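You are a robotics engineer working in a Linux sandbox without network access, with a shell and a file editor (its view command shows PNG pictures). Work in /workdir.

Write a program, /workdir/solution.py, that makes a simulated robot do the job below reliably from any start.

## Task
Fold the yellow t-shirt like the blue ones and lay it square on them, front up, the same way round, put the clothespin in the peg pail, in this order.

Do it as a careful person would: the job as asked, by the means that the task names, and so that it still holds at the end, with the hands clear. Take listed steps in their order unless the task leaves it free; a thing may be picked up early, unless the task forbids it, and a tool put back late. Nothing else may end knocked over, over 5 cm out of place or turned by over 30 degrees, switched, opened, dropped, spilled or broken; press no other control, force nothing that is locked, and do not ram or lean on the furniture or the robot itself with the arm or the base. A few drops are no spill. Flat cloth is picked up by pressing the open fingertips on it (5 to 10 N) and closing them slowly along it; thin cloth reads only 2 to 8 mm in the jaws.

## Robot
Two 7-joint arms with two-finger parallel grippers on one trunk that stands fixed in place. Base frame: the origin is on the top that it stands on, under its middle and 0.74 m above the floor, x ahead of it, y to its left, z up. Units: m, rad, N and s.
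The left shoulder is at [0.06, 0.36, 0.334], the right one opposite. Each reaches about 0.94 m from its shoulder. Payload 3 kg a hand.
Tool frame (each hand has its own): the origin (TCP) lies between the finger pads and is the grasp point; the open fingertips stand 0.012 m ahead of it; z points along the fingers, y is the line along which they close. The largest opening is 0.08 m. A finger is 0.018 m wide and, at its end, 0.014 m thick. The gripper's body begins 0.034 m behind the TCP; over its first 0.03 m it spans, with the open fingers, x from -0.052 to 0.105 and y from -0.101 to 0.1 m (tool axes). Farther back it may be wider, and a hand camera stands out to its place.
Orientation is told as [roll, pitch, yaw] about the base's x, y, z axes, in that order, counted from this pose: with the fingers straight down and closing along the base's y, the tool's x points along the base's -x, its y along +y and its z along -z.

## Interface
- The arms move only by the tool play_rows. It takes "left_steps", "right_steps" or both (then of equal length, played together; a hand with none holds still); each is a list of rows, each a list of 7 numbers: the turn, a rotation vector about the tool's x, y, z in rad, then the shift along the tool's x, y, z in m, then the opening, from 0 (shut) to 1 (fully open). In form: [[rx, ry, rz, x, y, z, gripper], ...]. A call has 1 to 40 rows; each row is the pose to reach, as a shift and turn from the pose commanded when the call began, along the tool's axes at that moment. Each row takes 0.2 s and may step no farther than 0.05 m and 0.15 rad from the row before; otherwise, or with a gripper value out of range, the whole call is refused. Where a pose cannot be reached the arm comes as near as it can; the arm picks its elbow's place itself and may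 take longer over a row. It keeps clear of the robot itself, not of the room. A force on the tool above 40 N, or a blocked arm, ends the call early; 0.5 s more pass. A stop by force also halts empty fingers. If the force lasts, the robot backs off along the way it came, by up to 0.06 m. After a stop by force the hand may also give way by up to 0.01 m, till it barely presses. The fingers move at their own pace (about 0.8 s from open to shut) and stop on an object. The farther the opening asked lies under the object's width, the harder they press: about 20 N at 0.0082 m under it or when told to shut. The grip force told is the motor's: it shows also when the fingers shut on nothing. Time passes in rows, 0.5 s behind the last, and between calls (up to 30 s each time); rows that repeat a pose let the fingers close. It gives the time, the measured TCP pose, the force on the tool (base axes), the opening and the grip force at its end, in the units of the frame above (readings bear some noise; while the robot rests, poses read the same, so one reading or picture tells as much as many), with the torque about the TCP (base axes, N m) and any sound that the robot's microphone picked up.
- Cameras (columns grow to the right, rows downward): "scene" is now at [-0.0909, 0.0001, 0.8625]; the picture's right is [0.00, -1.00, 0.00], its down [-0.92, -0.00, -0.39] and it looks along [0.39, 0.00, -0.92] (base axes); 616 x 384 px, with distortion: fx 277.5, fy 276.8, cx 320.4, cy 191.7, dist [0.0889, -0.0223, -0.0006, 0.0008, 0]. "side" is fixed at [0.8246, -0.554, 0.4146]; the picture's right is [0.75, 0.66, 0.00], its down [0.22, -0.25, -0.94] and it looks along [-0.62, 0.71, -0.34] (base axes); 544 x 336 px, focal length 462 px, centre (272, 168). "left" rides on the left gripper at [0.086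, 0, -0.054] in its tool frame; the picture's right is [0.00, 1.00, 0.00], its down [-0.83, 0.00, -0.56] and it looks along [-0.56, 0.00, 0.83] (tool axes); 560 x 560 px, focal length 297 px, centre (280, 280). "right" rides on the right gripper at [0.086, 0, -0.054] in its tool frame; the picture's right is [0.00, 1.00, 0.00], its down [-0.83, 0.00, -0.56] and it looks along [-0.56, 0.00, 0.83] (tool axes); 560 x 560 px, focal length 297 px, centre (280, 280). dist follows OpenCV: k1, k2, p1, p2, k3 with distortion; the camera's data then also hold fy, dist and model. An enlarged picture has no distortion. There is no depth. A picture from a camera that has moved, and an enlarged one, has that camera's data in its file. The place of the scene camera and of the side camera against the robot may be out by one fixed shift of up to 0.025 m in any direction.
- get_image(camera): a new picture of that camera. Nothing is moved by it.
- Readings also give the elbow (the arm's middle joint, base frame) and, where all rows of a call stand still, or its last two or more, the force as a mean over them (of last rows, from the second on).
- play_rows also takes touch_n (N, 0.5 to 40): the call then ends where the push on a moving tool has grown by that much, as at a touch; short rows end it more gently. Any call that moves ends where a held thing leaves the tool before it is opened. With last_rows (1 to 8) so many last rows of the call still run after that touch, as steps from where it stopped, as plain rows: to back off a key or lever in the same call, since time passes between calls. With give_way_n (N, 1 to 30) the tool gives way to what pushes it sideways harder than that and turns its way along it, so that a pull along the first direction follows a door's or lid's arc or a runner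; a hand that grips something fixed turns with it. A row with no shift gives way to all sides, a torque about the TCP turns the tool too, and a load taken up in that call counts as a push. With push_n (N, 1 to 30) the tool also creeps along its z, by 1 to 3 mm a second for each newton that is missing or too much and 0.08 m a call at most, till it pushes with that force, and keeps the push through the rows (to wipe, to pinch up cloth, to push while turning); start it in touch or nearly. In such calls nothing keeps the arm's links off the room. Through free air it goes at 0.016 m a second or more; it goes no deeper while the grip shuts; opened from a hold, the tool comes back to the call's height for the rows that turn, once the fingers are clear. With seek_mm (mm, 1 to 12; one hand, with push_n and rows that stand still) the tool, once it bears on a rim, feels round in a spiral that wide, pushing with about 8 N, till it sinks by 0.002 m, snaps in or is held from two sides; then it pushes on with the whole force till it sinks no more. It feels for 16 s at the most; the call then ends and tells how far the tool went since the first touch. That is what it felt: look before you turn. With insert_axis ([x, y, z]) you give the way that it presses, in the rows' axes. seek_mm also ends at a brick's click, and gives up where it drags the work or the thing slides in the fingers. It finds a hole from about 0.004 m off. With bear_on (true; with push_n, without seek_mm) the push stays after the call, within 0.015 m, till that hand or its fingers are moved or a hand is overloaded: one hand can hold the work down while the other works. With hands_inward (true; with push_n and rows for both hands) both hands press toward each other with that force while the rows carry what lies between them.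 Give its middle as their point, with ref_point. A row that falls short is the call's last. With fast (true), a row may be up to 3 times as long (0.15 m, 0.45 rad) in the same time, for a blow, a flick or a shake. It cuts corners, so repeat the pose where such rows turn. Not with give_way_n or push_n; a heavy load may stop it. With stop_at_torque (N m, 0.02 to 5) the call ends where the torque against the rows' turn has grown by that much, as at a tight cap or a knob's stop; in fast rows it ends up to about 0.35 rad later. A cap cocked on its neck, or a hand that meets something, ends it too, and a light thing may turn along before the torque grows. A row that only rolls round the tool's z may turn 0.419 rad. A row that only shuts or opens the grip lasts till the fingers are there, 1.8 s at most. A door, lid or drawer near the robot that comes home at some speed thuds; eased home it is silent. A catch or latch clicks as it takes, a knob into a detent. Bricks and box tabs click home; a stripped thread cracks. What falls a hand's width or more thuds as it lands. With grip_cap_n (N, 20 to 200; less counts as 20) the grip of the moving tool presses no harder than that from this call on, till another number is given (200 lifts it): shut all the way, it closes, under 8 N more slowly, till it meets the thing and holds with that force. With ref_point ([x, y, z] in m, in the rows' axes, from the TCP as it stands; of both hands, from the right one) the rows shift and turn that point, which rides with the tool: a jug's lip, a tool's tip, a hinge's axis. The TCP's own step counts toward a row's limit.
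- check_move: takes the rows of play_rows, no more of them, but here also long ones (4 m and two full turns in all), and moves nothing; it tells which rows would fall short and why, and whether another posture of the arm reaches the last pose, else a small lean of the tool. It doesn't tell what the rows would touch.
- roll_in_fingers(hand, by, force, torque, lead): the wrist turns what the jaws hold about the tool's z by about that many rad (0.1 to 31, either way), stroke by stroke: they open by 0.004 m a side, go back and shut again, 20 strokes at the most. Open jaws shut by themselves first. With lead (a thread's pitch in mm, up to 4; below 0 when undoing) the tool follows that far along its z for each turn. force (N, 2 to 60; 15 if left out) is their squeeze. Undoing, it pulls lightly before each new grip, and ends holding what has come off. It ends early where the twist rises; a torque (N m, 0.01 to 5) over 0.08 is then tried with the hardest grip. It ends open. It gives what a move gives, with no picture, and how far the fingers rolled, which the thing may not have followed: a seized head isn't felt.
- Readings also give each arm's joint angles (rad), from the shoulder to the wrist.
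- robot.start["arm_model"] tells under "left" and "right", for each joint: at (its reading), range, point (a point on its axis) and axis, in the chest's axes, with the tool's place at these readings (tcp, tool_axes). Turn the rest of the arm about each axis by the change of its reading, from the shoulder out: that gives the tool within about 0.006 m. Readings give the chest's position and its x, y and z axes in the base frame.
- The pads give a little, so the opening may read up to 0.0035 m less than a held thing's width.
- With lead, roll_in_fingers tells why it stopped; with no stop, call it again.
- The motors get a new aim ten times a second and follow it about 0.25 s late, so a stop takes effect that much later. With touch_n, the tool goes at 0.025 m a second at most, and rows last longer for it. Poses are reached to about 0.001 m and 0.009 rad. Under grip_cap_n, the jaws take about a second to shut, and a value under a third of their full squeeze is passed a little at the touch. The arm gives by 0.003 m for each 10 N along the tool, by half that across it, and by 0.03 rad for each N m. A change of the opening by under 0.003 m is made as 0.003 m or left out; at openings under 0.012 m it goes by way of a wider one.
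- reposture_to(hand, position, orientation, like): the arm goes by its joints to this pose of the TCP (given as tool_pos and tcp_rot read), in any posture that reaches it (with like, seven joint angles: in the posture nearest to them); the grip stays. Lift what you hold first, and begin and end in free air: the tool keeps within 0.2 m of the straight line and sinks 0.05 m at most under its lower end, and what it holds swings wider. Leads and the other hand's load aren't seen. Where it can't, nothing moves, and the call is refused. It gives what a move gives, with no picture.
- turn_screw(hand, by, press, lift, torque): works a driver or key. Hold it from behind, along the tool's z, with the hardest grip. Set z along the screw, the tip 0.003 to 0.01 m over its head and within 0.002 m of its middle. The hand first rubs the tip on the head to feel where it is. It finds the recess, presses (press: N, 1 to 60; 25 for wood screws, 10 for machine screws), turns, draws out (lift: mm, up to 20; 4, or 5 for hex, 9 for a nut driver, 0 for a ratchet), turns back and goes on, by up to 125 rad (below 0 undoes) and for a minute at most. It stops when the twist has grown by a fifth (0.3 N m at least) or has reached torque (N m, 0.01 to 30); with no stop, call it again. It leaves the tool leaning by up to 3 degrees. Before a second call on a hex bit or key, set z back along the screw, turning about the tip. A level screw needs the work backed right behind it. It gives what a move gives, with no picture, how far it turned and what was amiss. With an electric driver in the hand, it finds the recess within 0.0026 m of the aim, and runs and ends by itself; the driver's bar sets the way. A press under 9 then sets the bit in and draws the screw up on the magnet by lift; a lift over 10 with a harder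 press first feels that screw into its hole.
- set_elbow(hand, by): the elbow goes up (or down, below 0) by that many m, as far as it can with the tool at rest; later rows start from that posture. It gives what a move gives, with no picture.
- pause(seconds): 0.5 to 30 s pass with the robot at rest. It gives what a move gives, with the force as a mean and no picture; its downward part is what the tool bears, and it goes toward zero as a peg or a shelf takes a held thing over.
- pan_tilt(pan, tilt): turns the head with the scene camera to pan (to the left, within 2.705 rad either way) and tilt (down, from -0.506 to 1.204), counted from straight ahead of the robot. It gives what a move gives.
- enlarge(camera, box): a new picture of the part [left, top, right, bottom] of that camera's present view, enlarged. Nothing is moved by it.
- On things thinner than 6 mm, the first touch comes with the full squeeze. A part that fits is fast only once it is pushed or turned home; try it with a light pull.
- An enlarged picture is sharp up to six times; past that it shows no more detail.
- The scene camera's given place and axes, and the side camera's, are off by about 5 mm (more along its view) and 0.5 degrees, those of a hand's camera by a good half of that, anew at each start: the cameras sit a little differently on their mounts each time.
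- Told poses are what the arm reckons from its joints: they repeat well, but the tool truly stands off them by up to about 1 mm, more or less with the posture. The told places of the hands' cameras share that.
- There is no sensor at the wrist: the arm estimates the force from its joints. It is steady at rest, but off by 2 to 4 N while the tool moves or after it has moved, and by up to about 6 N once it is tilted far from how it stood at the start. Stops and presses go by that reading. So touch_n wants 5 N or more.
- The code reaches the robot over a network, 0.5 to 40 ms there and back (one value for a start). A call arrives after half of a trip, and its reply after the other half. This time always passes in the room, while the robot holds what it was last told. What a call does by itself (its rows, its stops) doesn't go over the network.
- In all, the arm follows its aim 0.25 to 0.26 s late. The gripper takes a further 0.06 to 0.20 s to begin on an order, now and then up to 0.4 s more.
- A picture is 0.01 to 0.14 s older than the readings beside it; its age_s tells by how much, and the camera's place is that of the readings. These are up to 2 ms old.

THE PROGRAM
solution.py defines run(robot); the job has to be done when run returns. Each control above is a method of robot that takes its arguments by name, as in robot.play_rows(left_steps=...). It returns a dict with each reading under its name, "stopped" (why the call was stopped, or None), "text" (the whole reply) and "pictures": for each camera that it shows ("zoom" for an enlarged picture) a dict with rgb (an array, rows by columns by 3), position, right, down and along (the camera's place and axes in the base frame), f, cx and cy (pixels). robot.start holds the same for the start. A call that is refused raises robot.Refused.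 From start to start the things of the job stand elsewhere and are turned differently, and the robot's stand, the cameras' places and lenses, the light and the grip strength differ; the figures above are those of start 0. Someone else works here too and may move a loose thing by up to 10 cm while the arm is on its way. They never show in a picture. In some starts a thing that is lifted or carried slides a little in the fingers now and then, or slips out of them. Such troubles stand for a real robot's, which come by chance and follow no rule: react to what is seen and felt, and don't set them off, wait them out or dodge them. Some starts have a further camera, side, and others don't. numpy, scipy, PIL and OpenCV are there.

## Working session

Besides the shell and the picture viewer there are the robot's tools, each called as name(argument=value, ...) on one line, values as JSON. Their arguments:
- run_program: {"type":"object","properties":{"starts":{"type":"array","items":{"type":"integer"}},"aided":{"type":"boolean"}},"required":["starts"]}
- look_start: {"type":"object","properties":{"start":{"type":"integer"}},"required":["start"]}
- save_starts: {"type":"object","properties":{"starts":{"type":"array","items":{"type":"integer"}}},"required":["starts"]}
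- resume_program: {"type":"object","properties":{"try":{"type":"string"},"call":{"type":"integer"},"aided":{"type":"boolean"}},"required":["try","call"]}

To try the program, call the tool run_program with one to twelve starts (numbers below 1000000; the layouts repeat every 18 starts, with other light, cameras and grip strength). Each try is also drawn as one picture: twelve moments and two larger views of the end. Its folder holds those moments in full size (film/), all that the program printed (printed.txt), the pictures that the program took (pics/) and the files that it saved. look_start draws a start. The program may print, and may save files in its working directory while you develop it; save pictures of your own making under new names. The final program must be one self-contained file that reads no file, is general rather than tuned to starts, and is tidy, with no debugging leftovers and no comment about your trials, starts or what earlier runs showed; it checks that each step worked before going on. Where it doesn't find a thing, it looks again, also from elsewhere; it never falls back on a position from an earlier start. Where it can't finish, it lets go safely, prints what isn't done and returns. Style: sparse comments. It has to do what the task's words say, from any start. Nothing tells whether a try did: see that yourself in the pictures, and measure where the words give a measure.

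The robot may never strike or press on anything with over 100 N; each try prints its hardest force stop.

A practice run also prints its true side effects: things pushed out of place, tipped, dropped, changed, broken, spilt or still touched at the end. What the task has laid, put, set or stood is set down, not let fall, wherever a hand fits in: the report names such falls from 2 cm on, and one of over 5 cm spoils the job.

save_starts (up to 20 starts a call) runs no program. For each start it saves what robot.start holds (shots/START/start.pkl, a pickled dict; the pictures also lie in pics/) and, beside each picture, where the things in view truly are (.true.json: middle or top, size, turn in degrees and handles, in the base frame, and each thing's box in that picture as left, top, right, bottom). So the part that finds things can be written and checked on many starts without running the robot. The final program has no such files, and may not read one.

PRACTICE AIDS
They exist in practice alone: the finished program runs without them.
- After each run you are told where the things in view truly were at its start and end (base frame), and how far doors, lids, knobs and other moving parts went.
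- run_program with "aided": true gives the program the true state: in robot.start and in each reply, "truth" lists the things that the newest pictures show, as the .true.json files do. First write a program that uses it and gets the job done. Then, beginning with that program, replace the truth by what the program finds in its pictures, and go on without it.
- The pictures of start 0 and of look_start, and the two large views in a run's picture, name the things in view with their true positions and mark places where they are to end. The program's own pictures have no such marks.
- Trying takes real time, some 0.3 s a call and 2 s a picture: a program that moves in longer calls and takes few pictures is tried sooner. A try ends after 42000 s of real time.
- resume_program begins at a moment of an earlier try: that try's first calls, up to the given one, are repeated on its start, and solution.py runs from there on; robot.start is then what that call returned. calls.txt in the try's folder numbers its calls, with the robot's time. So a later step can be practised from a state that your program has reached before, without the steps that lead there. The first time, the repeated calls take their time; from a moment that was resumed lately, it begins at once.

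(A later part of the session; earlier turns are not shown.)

```bash
cd /workdir/dev; cat src/a_base.py src/b_see.py
```

```text
"""Folds the yellow t-shirt, lays it on the blue pile, then puts the clothespin in the peg pail."""
import cv2
import numpy as np
from scipy import ndimage
from scipy.spatial.transform import Rotation

HANDS = ("left", "right")
SHOULDER = {"left": np.array([0.06, 0.36, 0.334]), "right": np.array([0.06, -0.36, 0.334])}
UP = np.array([0.0, 0.0, 1.0])
LAYER = 0.0016
PILE_TOP = 0.042
PAIL_TOP, PAIL_RADIUS = 0.085, 0.06

CELL = 0.002
GRID = np.stack(np.meshgrid(np.arange(-0.2, 1.0, CELL), np.arange(-0.8, 0.9, CELL), indexing="ij"), -1)


class Failed(Exception):
    pass


def unit(angle):
    return np.array([np.cos(angle), np.sin(angle)])


def heading(vector):
    return np.arctan2(vector[1], vector[0])


def wrap(angle, middle=0.0):
    return (angle - middle + np.pi) % (2 * np.pi) - np.pi + middle


class Frame:
    """A place on the table: u runs along the angle, w to the left of it."""

    def __init__(self, origin, angle):
        self.origin, self.angle = np.array(origin[:2], float), angle
        self.axes = np.array([unit(angle), unit(angle + np.pi / 2)])

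    def at(self, u, w, z=0.0):
        return np.append(self.origin + np.array([u, w]) @ self.axes, z)

    def local(self, points):
        return (np.asarray(points)[..., :2] - self.origin) @ self.axes.T

    def moved(self, u, w, turn=0.0):
        return Frame(self.at(u, w), self.angle + turn)


# Seeing

def project(camera, points):
    offset = points - np.asarray(camera["position"])
    depth = offset @ camera["along"]
    x, y = (offset @ camera[axis] / np.maximum(depth, 1e-3) for axis in ("right", "down"))
    r2 = x * x + y * y
    valid = (depth > 0.02) & (r2 < 3)
    if camera.get("dist") is not None:
        k1, k2, p1, p2, k3 = camera["dist"]
        k = 1 + r2 * (k1 + r2 * (k2 + r2 * k3))
        x, y = x * k + 2 * p1 * x * y + p2 * (r2 + 2 * x * x), y * k + p1 * (r2 + 2 * y * y) + 2 * p2 * x * y
    pixels = np.stack([camera["cx"] + camera["f"] * x, camera["cy"] + camera.get("fy", camera["f"]) * y], -1)
    return np.where(valid[..., None], pixels - 0.5, -9.0).astype(np.float32)


class View:
    """A picture laid out on the grid as if all of it lay at height z, sorted by colour."""

    def __init__(self, camera, z):
        self.camera = camera
        pixels = project(camera, np.dstack([GRID, np.full(GRID.shape[:2], z)]))
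        picture = cv2.GaussianBlur(camera["rgb"].astype(np.float32), (0, 0), 0.9)
        rows, columns = picture.shape[:2]
        self.seen = (pixels.min(-1) > 1) & (pixels[..., 0] < columns - 2) & (pixels[..., 1] < rows - 2)
        red, self.light, blue = cv2.split(np.log(cv2.remap(picture, pixels, None, cv2.INTER_LINEAR) + 3))
        green, warm = self.light - (red + blue) / 2, red - blue
        # The table's own colour takes the colour cast out.
        plain = self.seen & (np.abs(green - 0.16) < 0.09) & (np.abs(warm) < 0.3)
        if plain.sum() > 500:
            green, warm = green - np.median(green[plain]) + 0.14, warm - np.median(warm[plain])
        self.yellow = self.seen & (warm > 0.75) & (green > 0.18) & (red > self.light)
        self.red = self.seen & (warm > 0.6) & (green < -0.12)
        self.cloth = self.seen & (warm > 0.5)
        self.blue = self.seen & (warm < -0.25) & (green > -0.06)
        self.table = self.seen & (np.abs(warm) < 0.25) & (green > 0.06)
        self.wood = self.seen & (warm > 0.27) & (green > -0.1) & (green < 0.16)
        self.pale = self.seen & (np.abs(warm - 0.1) < 0.35) & (green < 0.085)


def blob(mask, weight=None):
    """The connected part of the mask that holds the most weight, with its holes filled."""
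    labels, count = ndimage.label(ndimage.binary_opening(mask))
    if not count:
        return np.zeros_like(mask)
    totals = np.bincount(labels.ravel(), (mask if weight is None else weight).ravel())
    return ndimage.binary_fill_holes(labels == 1 + np.argmax(totals[1:]))


def fuse(views, colour):
    """Where the views on average put a colour; cells that a view can't judge don't count."""
    votes, known = np.zeros((2, *GRID.shape[:2]), np.float32)
    for view in views:
        judged = view.cloth | view.blue | view.table
        votes += cv2.GaussianBlur(getattr(view, colour).astype(np.float32), (0, 0), 2.5)
        known += cv2.GaussianBlur(judged.astype(np.float32), (0, 0), 2.5)
    anywhere = np.any([getattr(view, colour) for view in views], 0)
    return anywhere & (votes > 0.5 * known)


def cloth_in(views):
    return blob(fuse(views, "cloth"), np.any([view.yellow for view in views], 0))


def area(mask):
    return mask.sum() * CELL ** 2


def inset(mask, distance):
    return ndimage.distance_transform_edt(mask) * CELL > distance


def border(points, axis, sign, low, high):
    """The outermost points to one side, one for each slice from low to high along the other axis."""
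    found = []
    for start in np.arange(low, high, 2 * CELL):
        part = points[np.abs(points[:, 1 - axis] - start - CELL) < CELL]
        if len(part):
            found.append(part[np.argmax(sign * part[:, axis])])
    if len(found) < 2:
        raise Failed("the cloth's edge is not where it should be")
    return np.array(found)


def edge(points, axis, sign, low, high):
    return np.median(border(points, axis, sign, low, high)[:, axis])


def slope(line, axis):
    """A robust slope of a border along the given axis against the other one."""
    half = len(line) // 2
    step = line[half:2 * half] - line[:half]
    return np.median(step[:, axis] / step[:, 1 - axis])


class Shirt:
    """The flat shirt. Its frame lies at the back of the neck, with u toward the hem."""

    def __init__(self, mask):
        points = GRID[mask]
        if area(mask) < 0.08:
            raise Failed("the yellow shirt is not in view")
        middle, sample = points.mean(0), points[::23]

        def symmetry(angle):
            frame = Frame(middle, angle)
            return lookup(mask, frame.origin + frame.local(sample) * [1, -1] @ frame.axes).mean()

        frame = Frame(middle, max(np.radians(np.arange(0, 180, 1.0)), key=symmetry))
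        local = frame.local(points)
        if local[np.abs(local[:, 1]) > 0.85 * np.abs(local[:, 1]).max(), 0].mean() > 0:
            frame = frame.moved(0, 0, np.pi)
        for _ in range(2):
            local = frame.local(points)
            hem = edge(local, 0, 1, -0.1, 0.1)
            sides = [border(local, 1, sign, hem - 0.22, hem - 0.02) for sign in (1, -1)]
            turn = (slope(sides[0], 1) + slope(sides[1], 1) - 2 * slope(border(local, 0, 1, -0.13, 0.13), 0)) / 4
            left, right = (np.median(side[:, 1]) for side in sides)
            frame = frame.moved(edge(local, 0, -1, -0.02, 0.02), (left + right) / 2, turn)
        self.frame, self.points = frame, frame.local(points)
        self.length = edge(self.points, 0, 1, -0.1, 0.1)
        self.half = (left - right) / 2
        self.span = np.abs(self.points[:, 1]).max()


def lookup(image, points):
    index = np.round((points[..., :2] - GRID[0, 0]) / CELL).astype(int)
    return image[np.clip(index[..., 0], 0, image.shape[0] - 1), np.clip(index[..., 1], 0, image.shape[1] - 1)]


class Box:
    """A folded garment: the frame lies in its middle, with u from the collar toward the fold."""

    def __init__(self, mask, angle):
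        points = GRID[mask]
        frame = Frame(points.mean(0), angle)
        for _ in range(3):
            local = frame.local(points)
            sides = [border(local, 1, sign, -0.08, 0.08) for sign in (1, -1)]
            far = border(local, 0, 1, -0.065, 0.065)
            left, right = (np.median(side[:, 1]) for side in sides)
            near = np.percentile(border(local, 0, -1, -0.08, 0.08)[:, 0], 25)
            turn = (slope(sides[0], 1) + slope(sides[1], 1) - slope(far, 0)) / 3
            self.length, self.width = np.median(far[:, 0]) - near, left - right
            frame = frame.moved(near + self.length / 2, (left + right) / 2, turn)
        self.frame, self.mask, self.points = frame, mask, frame.local(points)


def find_pile(views):
    mask = fuse(views, "blue")
    mask = blob(mask, inset(mask, 0.04))
    if not 0.025 < area(mask) < 0.08:
        raise Failed("the blue pile is not in view")
    _, (a, b), degrees = cv2.minAreaRect(GRID[mask].astype(np.float32))
    box = Box(mask, np.radians(degrees if a > b else degrees + 90))
    # The collar's seams make its end the less even one.
    local, lines = box.frame.local(GRID), np.zeros(2)
    for view in views:
        relief = np.abs(ndimage.gaussian_laplace(view.light, 2.0))
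        zones = [inset(view.blue, 0.014) & (np.abs(local[..., 1]) < 0.06) & (np.abs(local[..., 0] - end * 0.07) < 0.03)
                 for end in (-1, 1)]
        if min(zone.sum() for zone in zones) > 300:
            lines += [relief[zone].mean() for zone in zones]
    box = Box(mask, box.frame.angle + (np.pi if lines[1] > lines[0] else 0))
    box.lines = lines
    return box


def disc_mean(mask, inner, outer):
    span = np.arange(-int(outer / CELL), int(outer / CELL) + 1) * CELL
    radius = np.hypot(*np.meshgrid(span, span))
    kernel = ((radius >= inner) & (radius <= outer)).astype(np.float32)
    return cv2.filter2D(mask.astype(np.float32), -1, kernel / kernel.sum())


def from_robot():
    """Each cell's distance from the feet of the arms and of the camera mast."""
    feet = [np.linalg.norm(GRID - SHOULDER[hand][:2], axis=-1) - 0.085 for hand in HANDS]
    return np.min(feet + [np.linalg.norm(GRID, axis=-1) - 0.075], 0)


def find_pail(cameras):
    """A pale round thing with table around it, at a place where no picture shows anything else."""
    around, elsewise = np.zeros((2, *GRID.shape[:2]), np.float32)
    for view in (View(camera, 0.6 * PAIL_TOP) for camera in cameras):
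        known = view.table | view.cloth | view.blue
        inside = disc_mean(view.pale, 0, 0.05)
        around = np.maximum(around, (inside > 0.8) * disc_mean(known, 0.07, 0.095) * inside)
        elsewise = np.maximum(elsewise, disc_mean(known & ~view.pale, 0, 0.025))
    score = around * (elsewise < 0.5) * (from_robot() > 0.04)
    best = np.unravel_index(np.argmax(score), score.shape)
    return GRID[best] if score[best] > 0.62 else None
```

```bash
cd /workdir/dev; cat src/c_plan.py src/d_arms.py
```

```text
# Choosing where to fold

def arm_gap(hand, own, other):
    """How far, seen from above, the other hand stays from this arm."""
    foot = SHOULDER[hand][:2]
    along = own - foot
    share = np.clip(np.sum((other - foot) * along, -1) / np.sum(along * along, -1), 0, 1)
    return np.linalg.norm(foot + share[..., None] * along - other, axis=-1)


def pair_margins(left, right, tall=None, nearest=0.28):
    """The room left, in metres, with the hands at these places; tall is given where they are down at the table."""
    apart = np.linalg.norm(left - right, axis=-1, keepdims=True)
    axis = (left - right) / apart
    across = axis[..., ::-1] * [-1, 1]
    lean = 0.055 * (apart < 0.2) * axis
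    margins = []
    for hand, own, other, out in (("left", left, right, 1), ("right", right, left, -1)):
        radius = np.linalg.norm(own + out * lean - SHOULDER[hand][:2], axis=-1)
        margins += [radius - nearest, 0.8 - radius, arm_gap(hand, own + out * lean, other - out * lean) - 0.19]
        if tall is not None:
            margins += [lookup(tall, own + part) - 0.03 for part in (0.075 * across, -0.075 * across, 0.08 * out * axis)]
    return margins


def clearance(mask):
    return ndimage.distance_transform_edt(~mask) * CELL - ndimage.distance_transform_edt(mask) * CELL


def choose_place(shirt, half, free, tall, low):
    """Where the turned-over shirt is to lie so that both hands can make every fold.

    Gives its frame, the side that is lifted, and the order in which shoulder and hem go to the left and right hand.
    """
    room, spots = clearance(~free), GRID[::5, ::5][free[::5, ::5]]
    end, best = shirt.length, (np.inf,)
    outline = [(u, w) for u in np.linspace(0, end, 5) for w in (-half, shirt.half)]
    outline += [(0, 0), (end / 2, 0), (end, 0), (0.09, shirt.span), (0.18, shirt.span - 0.05), (0.04, shirt.span - 0.06)]
    for order in (1, -1):
        for side in (1, -1):
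            first = [shirt.frame.at(u, side * half)[:2] for u in (0.025, end - 0.02)][::order]
            opening = min(pair_margins(*first, tall, nearest=0.2))
            for angle in -order * np.radians(np.arange(60, 171, 5)):
                axes = Frame((0, 0), angle).axes * [[1], [side]]

                def at(u, w):
                    return spots + np.array([u, w]) @ axes

                def ends(near, far):
                    return [at(*near), at(*far)][::order]

                margins = [np.full(len(spots), opening)] + [lookup(room, at(u, w)) for u, w in outline]
                margins += pair_margins(*ends((0.025, shirt.span + 0.01), (end - 0.02, shirt.half + 0.035)), nearest=0.25)
                margins += pair_margins(*ends((0.025, -half - 0.01), (end - 0.02, -half - 0.01)), tall)
                margins += pair_margins(*ends((0.1, shirt.span - 0.03), (end - 0.02, shirt.half - 0.02)), tall)
                margins += pair_margins(at(0.85 * end, -side * (half - 0.022)), at(0.85 * end, side * (half - 0.022)), nearest=0.3)
                for u in (0.02, end):
                    margins += pair_margins(at(u, -side * (half - 0.022)), at(u, side * (half - 0.022)), tall)
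                    margins += [lookup(low, at(u, w * (half + 0.065))) - 0.02 for w in (1, -1)]
                risk = np.exp(-np.clip(margins, -0.2, 0.2) / 0.012).sum(0)
                index = np.argmin(risk)
                if risk[index] < best[0]:
                    best = (risk[index], Frame(spots[index], angle), side, order, np.array(margins)[:, index])
    note("plan", risk=best[0], at=best[1].origin, angle=np.degrees(best[1].angle), side=best[2], order=best[3], least=best[4].min(), which=np.argsort(best[4])[:4])
    return best[1:4]


# Moving. A pose is [x, y, z, roll, pitch, yaw, opening]; a pitch above 0 leans the wrist away from the hand's camera.

def axes_of(pose):
    return Rotation.from_euler("xyz", pose[3:6]).as_matrix() @ np.diag([-1.0, 1.0, -1.0])


def from_foot(hand, point):
    return point[:2] - SHOULDER[hand][:2]


def pose_at(hand, point, yaw, pitch=0.0, opening=0.0, roll=0.0):
    """The yaw is counted so that the way to it stays within the last joint's range."""
    middle = heading(from_foot(hand, point)) + (-0.8 if hand == "left" else 0.8)
    return np.array([*point, roll, pitch, wrap(yaw, middle), opening])


def stretch(hand, pose):
    """The distance from the shoulder to the wrist joint."""
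    along = axes_of(pose)[:, 2]
    offset = pose[:3] - 0.207 * along - SHOULDER[hand]
    return np.hypot(offset @ along, np.linalg.norm(np.cross(offset, along)) - 0.088)


def leaned(hand, pose, low=-0.3, high=0.6):
    """The pose with its pitch changed as little as the arm's reach demands."""
    tries = np.tile(pose, (40, 1))
    tries[:, 4] = np.linspace(low, high, 40)
    tries = np.vstack([pose, tries])
    short = np.array([max(0.0, 0.232 - stretch(hand, one), stretch(hand, one) - 0.705) for one in tries])
    return tries[np.argmin(50 * short + np.abs(tries[:, 4] - pose[4]))]


def pair(left, right, axis=None, pitch=(0.0, 0.0), opening=0.0):
    """Poses for both hands that close across the axis from the right to the left one, cameras outward."""
    axis = heading(left - right) if axis is None else axis
    return np.array([pose_at("left", left, axis + np.pi, pitch[0], opening),
                     pose_at("right", right, axis, pitch[1], opening)])


def shifted(poses, by, opening=None):
    poses = np.array(poses)
    poses[..., :3] += by
    if opening is not None:
        poses[..., 6] = opening
    return poses


def backed_off(poses, distance):
    return np.array([shifted(pose, -distance * axes_of(pose)[:, 2]) for pose in poses])


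def within_reach(poses, near=0.31):
    """Both poses shifted alike until neither is close to its arm's foot, folded up or at full stretch."""
    for _ in range(8):
        for index, hand in enumerate(HANDS):
            offset, length = from_foot(hand, poses[index]), stretch(hand, poses[index])
            push = max(near - np.linalg.norm(offset), 0.24 - length, 0) - max(length - 0.705, 0)
            poses = shifted(poses, np.append(push * unit(heading(offset)), 0))
    return poses


def swing(start, goal):
    """The way between two pairs of poses on which the hands circle each other and keep off the arms' feet."""
    lines = [poses[0, :2] - poses[1, :2] for poses in (start, goal)]
    angles, lengths = [wrap(heading(line), np.pi / 2) for line in lines], np.linalg.norm(lines, axis=1)
    radii = [[np.linalg.norm(from_foot(hand, pose)) for hand, pose in zip(HANDS, poses)] for poses in (start, goal)]
    count, way = 2 + int(max(abs(angles[1] - angles[0]) / 0.25, np.abs(goal - start)[:, :2].max() / 0.08)), []
    for share in np.linspace(0, 1, count + 1)[1:-1]:
        poses = start + share * (goal - start)
        arm = np.interp(share, (0, 1), lengths) / 2 * unit(np.interp(share, (0, 1), angles))
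        poses[:, :2] = poses[:, :2].mean(0) + [arm, -arm]
        near = np.interp(share, (0, 0.3, 0.7, 1), (min(*radii[0], 0.33), 0.33, 0.33, min(*radii[1], 0.33)))
        way.append(within_reach(poses, near))
    return way + [goal]


class Arms:
    def __init__(self, robot):
        self.robot, self.state = robot, robot.start
        self.opening = {hand: min(1.0, self.state[hand + "_opening"] / 0.08) for hand in HANDS}

    def pose(self, hand):
        roll, pitch, yaw = self.state[hand + "_tcp_rot"]
        return pose_at(hand, np.array(self.state[hand + "_tool_pos"]), yaw, pitch, self.opening[hand], roll)

    def poses(self, hands=HANDS):
        return np.array([self.pose(hand) for hand in hands])

    def picture(self, camera):
        return self.robot.get_image(camera=camera)["pictures"][camera]

    def rows(self, hand, poses):
        start = self.pose(hand)
        axes = axes_of(start)
        return [[*map(float, Rotation.from_matrix(axes.T @ axes_of(pose)).as_rotvec()),
                 *map(float, axes.T @ (pose[:3] - start[:3])), float(np.clip(pose[6], 0, 1))] for pose in poses]

    def move(self, way, hands=HANDS, step=0.045, turn=0.12, **options):
        """Goes through the way's points, each of them a pose for every hand named. Gives the reason of a stop."""
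        way = [np.reshape(poses, (len(hands), 7)) for poses in way]
        dense = [self.poses(hands)]
        for goal in way:
            start = dense[-1]
            change = goal - start
            count = max(np.linalg.norm(change[:, :3], axis=1).max() / step, np.abs(change[:, 3:6]).sum(1).max() / turn)
            for share in np.linspace(0, 1, int(np.ceil(max(count - 0.05, 1))) + 1)[1:]:
                dense.append(np.column_stack([(start + share * change)[:, :6], goal[:, 6]]))
        dense = np.array(dense[1:])
        while len(dense):
            part, dense = dense[:40], dense[40:]
            steps = {hand + "_steps": self.rows(hand, part[:, index]) for index, hand in enumerate(hands)}
            self.state = self.robot.play_rows(**steps, **options)
            self.opening.update(zip(hands, part[-1, :, 6]))
            trace(self, hands, part)
            if self.state["stopped"]:
                return self.state["stopped"]
            if len(dense) and np.linalg.norm(self.poses(hands)[:, :3] - dense[0, :, :3], axis=1).max() > 0.05:
                return "fell short"
        return None

    def go(self, way, hands=HANDS, **options):
        stopped = self.move(way, hands, **options)
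        if stopped:
            raise Failed(f"a move was stopped: {stopped}")

    def travel(self, goal, **options):
        self.go(swing(self.poses(), goal), **options)

    def pinch(self, hands=HANDS, force=7, wait=2):
        steps = {hand + "_steps": [[0, 0, 0, 0, 0, 0, float(self.opening[hand] * share)] for share in [1] * wait + [0.6, 0.3, 0]]
                 for hand in hands}
        self.state = self.robot.play_rows(**steps, push_n=force)
        self.opening.update({hand: 0.0 for hand in hands})
        trace(self, hands, None)

    def let_go(self, outward, hands=HANDS):
        """Opens a little, then draws the fingers off over the cloth's edge, which smooths it out."""
        poses, outward = self.poses(hands), np.append(outward, 0)
        self.go([shifted(poses, 0, 0.2), shifted(poses, 0.012 * outward + 0.003 * UP, 0.4),
                 shifted(poses, 0.027 * outward + 0.02 * UP, 0.4), within_reach(shifted(poses, 0.025 * outward + 0.07 * UP, 0.4), 0)], hands)

    def look(self, place, axis, z=0.003):
        """Both hands' pictures of a place, from either side of it."""
        frame = Frame(place, wrap(axis, np.pi / 2))
        self.travel(within_reach(pair(frame.at(0.16, 0, 0.35), frame.at(-0.16, 0, 0.35), opening=0.45)))
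        return [View(self.picture(hand), z) for hand in HANDS]
```

```bash
cd /workdir/dev; cat src/e_fold.py src/y_debug.py src/z_run.py
```

```text
# The shirt

def corner(mask, frame, direction, distance):
    """The point that lies farthest in the direction (u, w) and still the distance inside the cloth."""
    points = frame.local(GRID[inset(mask, distance)])
    reach = points @ direction
    return points[reach > reach.max() - 0.003 * np.linalg.norm(direction)].mean(0)


class Job:
    def __init__(self, robot):
        self.robot, self.arms = robot, Arms(robot)

    def get_ready(self):
        """Brings the hands up and round in front of the robot, along arcs about the arms' feet."""
        arms = self.arms
        start = shifted(arms.poses(), 0, 0.45)
        start[:, 2] = np.maximum(start[:, 2], 0.38)
        way = [start]
        turns = [heading(from_foot(hand, pose)) for hand, pose in zip(HANDS, start)]
        for share in np.linspace(0.2, 1, 5):
            poses = start.copy()
            for pose, hand, turn, goal in zip(poses, HANDS, turns, (0.0, 0.3)):
                radius = np.linalg.norm(from_foot(hand, pose))
                pose[:2] = SHOULDER[hand][:2] + (radius + share * (0.45 - radius)) * unit(turn + share * (goal - turn))
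            way.append(poses)
        arms.go(way)

    def survey(self):
        arms = self.arms
        self.get_ready()
        scene = arms.picture("scene")
        rough = Shirt(cloth_in([View(scene, 0.003)]))
        views = arms.look(rough.frame.at(0.2, 0), np.pi / 2)
        mask = cloth_in(views)
        self.shirt = shirt = Shirt(mask)
        self.scene_error = rough.frame.at(rough.length / 2, 0) - shirt.frame.at(shirt.length / 2, 0)
        scene["position"] = scene["position"] - self.scene_error
        show("shirt", self, mask, views, shirt.frame)
        self.pile = find_pile([View(scene, PILE_TOP - 0.006)])
        self.half = 0.091
        pail = find_pail([scene] + [view.camera for view in views])
        tall = from_robot()
        if pail is not None:
            tall = np.minimum(tall, np.linalg.norm(GRID - pail, axis=-1) - PAIL_RADIUS - 0.01)
        free = ndimage.binary_closing(np.any([view.table for view in views + [View(scene, 0)]], 0) | mask, iterations=2)
        free &= blob(free, mask) & (tall > 0)
        self.strip, self.side, self.order = choose_place(shirt, self.half, free, tall, clearance(self.pile.mask))

    def take(self, poses, hands=HANDS, **options):
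        arms = self.arms
        above = [within_reach(shifted(poses, height * UP), near) for height, near in ((0.18, 0.3), (0.09, 0), (0.03, 0))]
        arms.go(swing(arms.poses(), above[0]) + above[1:] + [shifted(poses, 0.008 * UP), poses])
        arms.pinch(hands, **options)
        snap(self, "pinched")

    def ends(self, shoulder, hem, axis=None, pitch=(0.0, 0.0), opening=0.0):
        """Poses for the hand at the shoulder and the hand at the hem."""
        axis = None if axis is None else axis + (np.pi if self.order == 1 else 0)
        poses = pair(*[shoulder, hem][::self.order], axis, pitch[::self.order], opening)
        return np.array([leaned(hand, pose) for hand, pose in zip(HANDS, poses)])

    def turn_over(self):
        """Lifts the shirt by one fold line, so that this side falls to its back, and lays it front down."""
        arms, shirt, strip, side, half = self.arms, self.shirt, self.strip, self.side, self.half
        top = edge(shirt.points, 0, -1, side * half - 0.006, side * half + 0.006) + 0.02
        bottom = shirt.length - 0.02
        grasp = self.ends(shirt.frame.at(top, side * half, 0.019), shirt.frame.at(bottom, side * half, 0.019),
                          pitch=(0.15, 0.0), opening=0.45)
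        grasp[:, 2] += 0.004 * np.abs(grasp[:, 4])
        self.take(grasp)
        pitch = grasp[::self.order, 4]

        def over(near, far, z):
            slack = bottom - top - np.sqrt((bottom - top) ** 2 - (near - far) ** 2)
            return self.ends(strip.at(top, side * near, z), strip.at(bottom - slack, side * far, z), pitch=pitch)

        held = arms.poses()
        inward = shirt.frame.at(0.0, -side * 0.02) - shirt.frame.at(0, 0)
        lifted = [within_reach(shifted(held, inward + (z - 0.018) * UP), near) for z, near in ((0.1, 0.25), (0.24, 0.3), (0.385, 0.31))]
        start = over(shirt.span + 0.015, shirt.half + 0.04, 0.375)
        arms.go(lifted, step=0.04)
        snap(self, "lifted")
        arms.go(swing(arms.poses(), start), step=0.04)
        snap(self, "carried")
        arms.go([over(shirt.span - 0.03, shirt.half + 0.04, 0.325), over(shirt.half + 0.025, shirt.half + 0.025, 0.28),
                 over(shirt.half - 0.025, shirt.half - 0.025, 0.24)], step=0.025)
        snap(self, "touching")
        arms.go([over(-half + 0.02, -half + 0.02, 0.045), over(-half - 0.005, -half - 0.005, 0.023)], step=0.03)
        snap(self, "laid")
        arms.let_go(-side * strip.axes[1])

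    def fold_side(self):
        """Folds the other side and its sleeve over onto the back."""
        arms, side, half, length = self.arms, self.side, self.half, self.shirt.length
        views = arms.look(self.strip.at(length / 2, side * 0.04), self.strip.angle + (np.pi if self.order == 1 else 0))
        mask, strip = cloth_in(views), self.strip
        for _ in range(2):
            line = border(strip.local(GRID[mask]), 1, -side, 0.05, length - 0.03)
            strip = strip.moved(length / 2, np.median(line[:, 1]) + side * half, slope(line, 1)).moved(-length / 2, 0)
        self.strip = strip
        show("turned", self, mask, views, strip)
        sleeve, hem = corner(mask, strip, np.array([0.15, side]), 0.02), corner(mask, strip, np.array([1, side]), 0.02)
        note("side", sleeve=sleeve, hem=hem)
        grasp = self.ends(strip.at(*sleeve, 0.019), strip.at(*hem, 0.019), strip.angle, opening=0.42)
        self.take(grasp)

        def at(point, turn):
            radius = side * point[1] - half
            reach = radius * np.cos(turn) + 0.012 * turn / np.pi
            return strip.at(point[0], side * (half + reach), 0.017 + 0.7 * radius * np.sin(turn) + 0.008 * turn / np.pi)

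        way = [self.ends(at(sleeve, turn), at(hem, turn), strip.angle, grasp[::self.order, 4]) for turn in np.linspace(0, np.pi, 9)[1:]]
        arms.go(way, step=0.03)
        snap(self, "side over")
        arms.let_go(-side * strip.axes[1])

    def close_pair(self, frame, u, w, z, opening=0.0):
        """Both hands side by side, closing along u and leaning apart; u and w are given for the left and the right one."""
        poses = pair(frame.at(u[0], w[0], z), frame.at(u[1], w[1], z), frame.angle + np.pi / 2, (-0.25, -0.25), opening)
        return poses

    def fold_half(self):
        """Folds the collar's half onto the hem's."""
        arms, strip, length = self.arms, self.strip, self.shirt.length
        views = arms.look(strip.at(length / 2, 0), strip.angle + (np.pi if self.order == 1 else 0), 0.005)
        mask = cloth_in(views)
        frame = strip.moved(length / 2, 0, np.pi)
        for _ in range(2):
            sides = [border(frame.local(GRID[mask]), 1, sign, -0.18, 0.18) for sign in (1, -1)]
            frame = frame.moved(0, np.mean([np.median(side[:, 1]) for side in sides]), np.mean([slope(side, 1) for side in sides]))
        show("strip", self, mask, views, frame)
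        points = frame.local(GRID[mask])
        w = np.array([edge(points, 1, sign, 0.15, 0.2) - sign * 0.022 for sign in (1, -1)])
        w = w.mean() + np.array([1, -1]) * max(0.064, (w[0] - w[1]) / 2)
        top = np.array([edge(points, 0, 1, one - 0.01, one + 0.01) for one in w])
        hem = np.array([edge(points, 0, -1, one - 0.01, one + 0.01) for one in w])
        lower = np.mean([edge(points, 1, sign, -0.2, -0.15) for sign in (1, -1)])
        note("half", w=w, top=top, hem=hem, lower=lower)
        start, goal = top - 0.026, hem + 0.026 + 0.008
        self.take(self.close_pair(frame, start, w, 0.023, 0.45))
        way = []
        for turn in np.linspace(0, np.pi, 11)[1:]:
            share = (1 - np.cos(turn)) / 2
            z = 0.018 + 0.3 * (start - goal).mean() * np.sin(turn) + 0.012 * share
            way.append(self.close_pair(frame, start + share * (goal - start), w + share * (lower - w.mean()), z))
        way[3:-1] = [within_reach(poses, 0) for poses in way[3:-1]]
        arms.go(way[:5], step=0.035)
        snap(self, "half up")
        arms.go(way[5:], step=0.035)
        snap(self, "half over")
        arms.let_go(-frame.axes[0])
        self.bundle = frame.moved((hem.mean() + (top + hem).mean() / 2) / 2, 0)

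    def lay_on_pile(self):
        """Lifts the folded shirt by its open end and lays it on the pile, the fold first."""
        arms = self.arms
        views = arms.look(self.pile.frame.origin, self.pile.frame.angle + np.pi / 2, PILE_TOP - 0.004)
        self.pile = pile = find_pile(views)
        show("pile", self, pile.mask, views, pile.frame)
        views = arms.look(self.bundle.origin, self.bundle.angle + np.pi / 2, 0.01)
        bundle = Box(cloth_in(views), self.bundle.angle)
        show("bundle", self, bundle.mask, views, bundle.frame)
        note("bundle", length=bundle.length, width=bundle.width)
        w = np.array([1, -1]) * max(0.064, bundle.width / 2 - 0.024)
        u = np.full(2, np.mean([edge(bundle.points, 0, -1, one - 0.01, one + 0.01) for one in w]) + 0.028)
        self.take(self.close_pair(bundle.frame, u, w, 0.03, 0.5), wait=3)
        hang = bundle.length / 2 - u[0]
        arms.go([within_reach(self.close_pair(bundle.frame, u + 0.25 * hang, w, 0.03 + 0.5 * hang), 0)], step=0.03)
        snap(self, "peeling")
        arms.go([within_reach(self.close_pair(bundle.frame, u + 0.7 * hang, w, 0.03 + hang)), within_reach(self.close_pair(bundle.frame, u + 0.8 * hang, w, 0.31))], step=0.035)
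        snap(self, "hanging")

        def over(ahead, height):
            poses = self.close_pair(pile.frame, u + ahead, w, PILE_TOP + height)
            return np.array([leaned(hand, pose, -0.85, -0.25) for hand, pose in zip(HANDS, poses)])

        arms.travel(over(hang, hang + 0.05), step=0.04)
        snap(self, "above pile")
        arms.go([over(hang, hang + 0.01), over(hang - 0.04, hang - 0.015), over(0.08, 0.105)], step=0.025)
        snap(self, "laying")
        arms.go([over(0.005, 0.03)], step=0.025)
        snap(self, "on pile")
        arms.let_go(-pile.frame.axes[0])
        views = arms.look(pile.frame.origin, pile.frame.angle + np.pi / 2, PILE_TOP + 0.012)
        laid = Box(cloth_in(views), pile.frame.angle)
        show("laid", self, laid.mask, views, pile.frame)
        note("laid", length=laid.length, width=laid.width, off=pile.frame.local(laid.frame.origin), turn=np.degrees(laid.frame.angle - pile.frame.angle))


import time as _time, pickle as _pickle
_T0 = _time.time()
_N = [0]
def _fmt(v):
    if isinstance(v, (float, np.floating)): return "%.3f" % v
    if isinstance(v, np.ndarray) and v.dtype.kind == "f": return str(np.round(v, 3).tolist())
    return str(v)
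def note(tag, **kw):
    print("##", tag, " ".join(f"{k}={_fmt(v)}" for k, v in kw.items()), flush=True)
def trace(arms, hands, part):
    L = arms.state
    print(f"t={L['time']} wall={_time.time()-_T0:.0f} rows={0 if part is None else len(part)} stop={L['stopped']}")
    for i, h in enumerate(hands):
        err = "" if part is None else " err %.3f/%.2f" % (np.linalg.norm(arms.pose(h)[:3] - part[-1, i, :3]), np.abs(wrap(arms.pose(h)[3:6] - part[-1, i, 3:6])).max())
        print("   ", h[0], _fmt(arms.pose(h)[:6]), err, "F", np.round(L[h + "_contact_force"], 0).tolist(), "op", L[h + "_opening"], "q", np.round(L[h + "_joint angles"], 2).tolist(), "e", np.round(L[h + "_elbow"], 2).tolist())
    head = L["text"].split("\n")[0]
    if L["stopped"] or "short" in L["text"]: print("    TEXT", L["text"][:500].replace("\n", " | "))
def snap(job, tag):
    _N[0] += 1
    print("-- snap", _N[0], tag)
    tiles = []
    for cam in ("side", "left", "right"):
        try: im = job.robot.get_image(camera=cam)["pictures"][cam]["rgb"]
        except Exception: continue
        tiles.append(cv2.resize(im, (im.shape[1] * 336 // im.shape[0], 336), interpolation=cv2.INTER_AREA))
    im = np.ascontiguousarray(np.hstack(tiles)[..., ::-1])
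    cv2.putText(im, f"{_N[0]} {tag}", (5, 20), 0, 0.7, (255, 255, 255), 2)
    cv2.imwrite(f"snap_{_N[0]:02d}.png", im)
def show(tag, job, mask, views, frame):
    _N[0] += 1
    r = job.robot.get_image(camera="scene")
    tr = [t for t in r.get("truth", []) if "yellow" in t["name"] or (tag == "pile" and "blue" in t["name"])]
    print("-- show", _N[0], tag, "frame", _fmt(frame.origin), "%.1f" % np.degrees(frame.angle), [{k: v for k, v in t.items() if k in ("centre", "corners", "top_z", "neck", "yaw", "lies_open")} for t in tr])
    c = GRID[mask].mean(0); f = Frame(c, frame.angle); R = 0.29 if area(mask) > 0.06 else 0.16
    s = np.linspace(-R, R, 560)
    P = f.origin + s[:, None, None] * f.axes[0] + s[None, :, None] * f.axes[1]
    z = {"pile": 0.04, "laid": 0.055, "bundle": 0.01}.get(tag, 0.004)
    tiles = []
    for v in views:
        im = cv2.remap(v.camera["rgb"], project(v.camera, np.dstack([P, np.full(P.shape[:2], z)])), None, cv2.INTER_LINEAR)[..., ::-1].copy()
        m = lookup(mask, P).astype(np.uint8)
        cv2.drawContours(im, cv2.findContours(m, cv2.RETR_EXTERNAL, cv2.CHAIN_APPROX_NONE)[0], -1, (255, 0, 255), 1)
        def px(p): return tuple(int(x) for x in ((f.local(p) + R) / (2 * R) * 559)[::-1])
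        cv2.line(im, px(frame.at(-0.3, 0)), px(frame.at(0.5, 0)), (255, 255, 255), 1)
        if tag in ("laid", "pile", "bundle"):
            cv2.polylines(im, [np.array([px(frame.at(a * 0.1145, b * 0.0945)) for a, b in [(1, 1), (1, -1), (-1, -1), (-1, 1)]])], True, (0, 0, 255))
        tiles.append(im)
    im = np.hstack(tiles)
    cv2.putText(im, f"{_N[0]} {tag}", (5, 20), 0, 0.7, (255, 255, 255), 2)
    cv2.imwrite(f"show_{_N[0]:02d}.png", im)
    _pickle.dump({k: v for k, v in job.__dict__.items() if k not in ("robot", "arms") and not hasattr(v, "__dict__")} | {k: dict(origin=v.origin, angle=v.angle) for k, v in job.__dict__.items() if isinstance(v, Frame)}, open(f"state_{_N[0]:02d}.pkl", "wb"))

def run(robot):
    job = Job(robot)
    try:
        job.survey()
        job.turn_over()
        job.fold_side()
        job.fold_half()
        job.lay_on_pile()
    except (Failed, robot.Refused) as error:
        print("not done:", error)
        snap(job, "failed")
```

```bash
cd /workdir; ls runs/010_start0 runs/010_start0/film; cat dev/sheet.py; cut -c1-260 runs/010_start0/printed.txt | grep -v "^    [lr] " 
```

```text
runs/010_start0:
calls.txt
film
film.png
pics
printed.txt
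show_01.png
show_07.png
show_10.png
show_14.png
show_15.png
show_22.png
snap_02.png
snap_03.png
snap_04.png
snap_05.png
snap_06.png
snap_08.png
snap_09.png
snap_11.png
snap_12.png
snap_13.png
snap_16.png
snap_17.png
snap_18.png
snap_19.png
snap_20.png
snap_21.png
solution.py
state_01.pkl
state_07.pkl
state_10.pkl
state_14.pkl
state_15.pkl
state_22.pkl

runs/010_start0/film:
00_0s.png
01_7s.png
02_21s.png
03_32s.png
04_47s.png
05_55s.png
06_67s.png
07_77s.png
08_86s.png
09_99s.png
10_113s.png
11_114s.png
import sys
from PIL import Image
def sheet(files, out, cols=3, w=600):
    ims=[Image.open(f).convert('RGB') for f in files]
    ims=[im.resize((w,int(im.height*w/im.width)),Image.LANCZOS) for im in ims]
    rows=[ims[i:i+cols] for i in range(0,len(ims),cols)]
    W=Image.new('RGB',(w*min(cols,len(ims)),sum(max(i.height for i in r) for r in rows)))
    y=0
    for r in rows:
        for j,im in enumerate(r): W.paste(im,(j*w,y))
        y+=max(i.height for i in r)
    W.save(out)
if __name__=='__main__':
    sheet(sys.argv[3:], '/workdir/pics/sheet.png', int(sys.argv[1]), int(sys.argv[2]))
t=2.0 wall=7 rows=7 stop=None
t=6.3 wall=25 rows=18 stop=None
-- show 1 shirt frame [0.159, -0.18] 7.1 [{'centre': [0.354, -0.155, 0.002], 'corners': [[0.604, -0.291, 0.002], [0.563, 0.039, 0.002], [0.209, 0.081, 0.003], [0.272, -0.42, 0.003]], 'top_z': 0.008, 'lies_open': 1.0, 'neck': [0.153, -0.18, 0.002]}]
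## plan risk=3.367 at=[0.62, -0.23] angle=145.000 side=1 order=-1 least=0.001 which=[80 50  1 28]
t=14.7 wall=92 rows=20 stop=None
t=17.6 wall=282 rows=0 stop=None
-- snap 2 pinched
t=20.5 wall=368 rows=11 stop=None
-- snap 3 lifted
t=26.2 wall=503 rows=25 stop=None
-- snap 4 carried
t=28.6 wall=568 rows=9 stop=None
-- snap 5 touching
t=31.7 wall=655 rows=12 stop=None
-- snap 6 laid
t=33.5 wall=688 rows=5 stop=None
t=35.9 wall=694 rows=9 stop=None
-- show 7 turned frame [0.636, -0.207] 145.1 [{'centre': [0.455, -0.125, 0.004], 'corners': [[0.681, -0.143, 0.011], [0.331, 0.101, 0.005], [0.19, -0.104, 0.002], [0.423, -0.36, 0.005]], 'top_z': 0.019, 'lies_open': 0.78, 'neck': [0.639, -0.211, 0.002]}]
## side sleeve=[0.098, 0.226] hem=[0.406, 0.144]
t=39.4 wall=713 rows=12 stop=None
t=46.5 wall=898 rows=0 stop=None
-- snap 8 pinched
t=50.4 wall=1030 rows=16 stop=None
-- snap 9 side over
t=52.4 wall=1110 rows=5 stop=None
t=54.9 wall=1123 rows=6 stop=None
-- show 10 strip frame [0.455, -0.087] 325.0 [{'centre': [0.465, -0.101, 0.007], 'corners': [[0.668, -0.151, 0.009], [0.321, 0.095, 0.015], [0.233, -0.035, 0.003], [0.572, -0.281, 0.006]], 'top_z': 0.026, 'lies_open': 0.48, 'neck': [0.624, -0.219, 0.002]}]
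## half w=[0.063, -0.065] top=[0.219, 0.222] hem=[-0.22, -0.217] lower=0.000
t=61.4 wall=1150 rows=22 stop=None
    TEXT time: 61.4 | left_tool_pos: [0.6493, -0.1477, 0.1249] | left_tcp_rot: [-0.003, -0.249, -2.184] | left_contact_force: [-0.1, -1.9, 0.6] | left_wrist_torque: [0.26, -0.04, 0.06] | left_opening: 0.035 | left_grasp_force: 0.1 | left_joint angles: [0.18, 1
t=63.5 wall=1158 rows=0 stop=None
-- snap 11 pinched
t=66.9 wall=1173 rows=10 stop=None
-- snap 12 half up
t=70.1 wall=1205 rows=9 stop=None
-- snap 13 half over
t=72.4 wall=1246 rows=5 stop=None
t=76.1 wall=1257 rows=10 stop=None
-- show 14 pile frame [0.495, 0.242] 355.2 [{'centre': [0.465, -0.101, 0.007], 'corners': [[0.668, -0.151, 0.009], [0.321, 0.095, 0.015], [0.233, -0.035, 0.002], [0.572, -0.281, 0.006]], 'top_z': 0.026, 'lies_open': 0.48, 'neck': [0.624, -0.219, 0.002]}, {'cen
t=79.9 wall=1270 rows=10 stop=None
-- show 15 bundle frame [0.455, -0.092] 324.0 [{'centre': [0.465, -0.101, 0.007], 'corners': [[0.668, -0.151, 0.009], [0.321, 0.095, 0.015], [0.233, -0.035, 0.002], [0.572, -0.281, 0.006]], 'top_z': 0.026, 'lies_open': 0.48, 'neck': [0.624, -0.219, 0.002]}]
## bundle length=0.428 width=0.164
t=85.6 wall=1324 rows=12 stop=None
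t=92.7 wall=1487 rows=0 stop=None
-- snap 16 pinched
t=95.7 wall=1561 rows=8 stop=None
-- snap 17 peeling
t=98.7 wall=1622 rows=12 stop=None
-- snap 18 hanging
t=102.4 wall=1690 rows=14 stop=None
-- snap 19 above pile
t=107.3 wall=1787 rows=21 stop=None
-- snap 20 laying
t=108.9 wall=1829 rows=5 stop=None
-- snap 21 on pile
t=110.8 wall=1867 rows=5 stop=None
t=113.4 wall=1875 rows=9 stop=None
-- show 22 laid frame [0.495, 0.242] 355.2 [{'centre': [0.534, 0.142, 0.025], 'corners': [[0.696, 0.178, 0.001], [0.315, 0.247, 0.002], [0.305, 0.16, 0.003], [0.678, 0.026, 0.004]], 'top_z': 0.077, 'lies_open': 0.35, 'neck': [0.678, 0.026, 0.004]}]
## laid length=0.346 width=0.097 off=[0.013, -0.091] turn=-5.951
```

```bash
cd /workdir; python3 dev/sheet.py 2 900 runs/010_start0/snap_{02,03,04,05,06,08,09,11,12,13}.png
```

```text
(no output)
```

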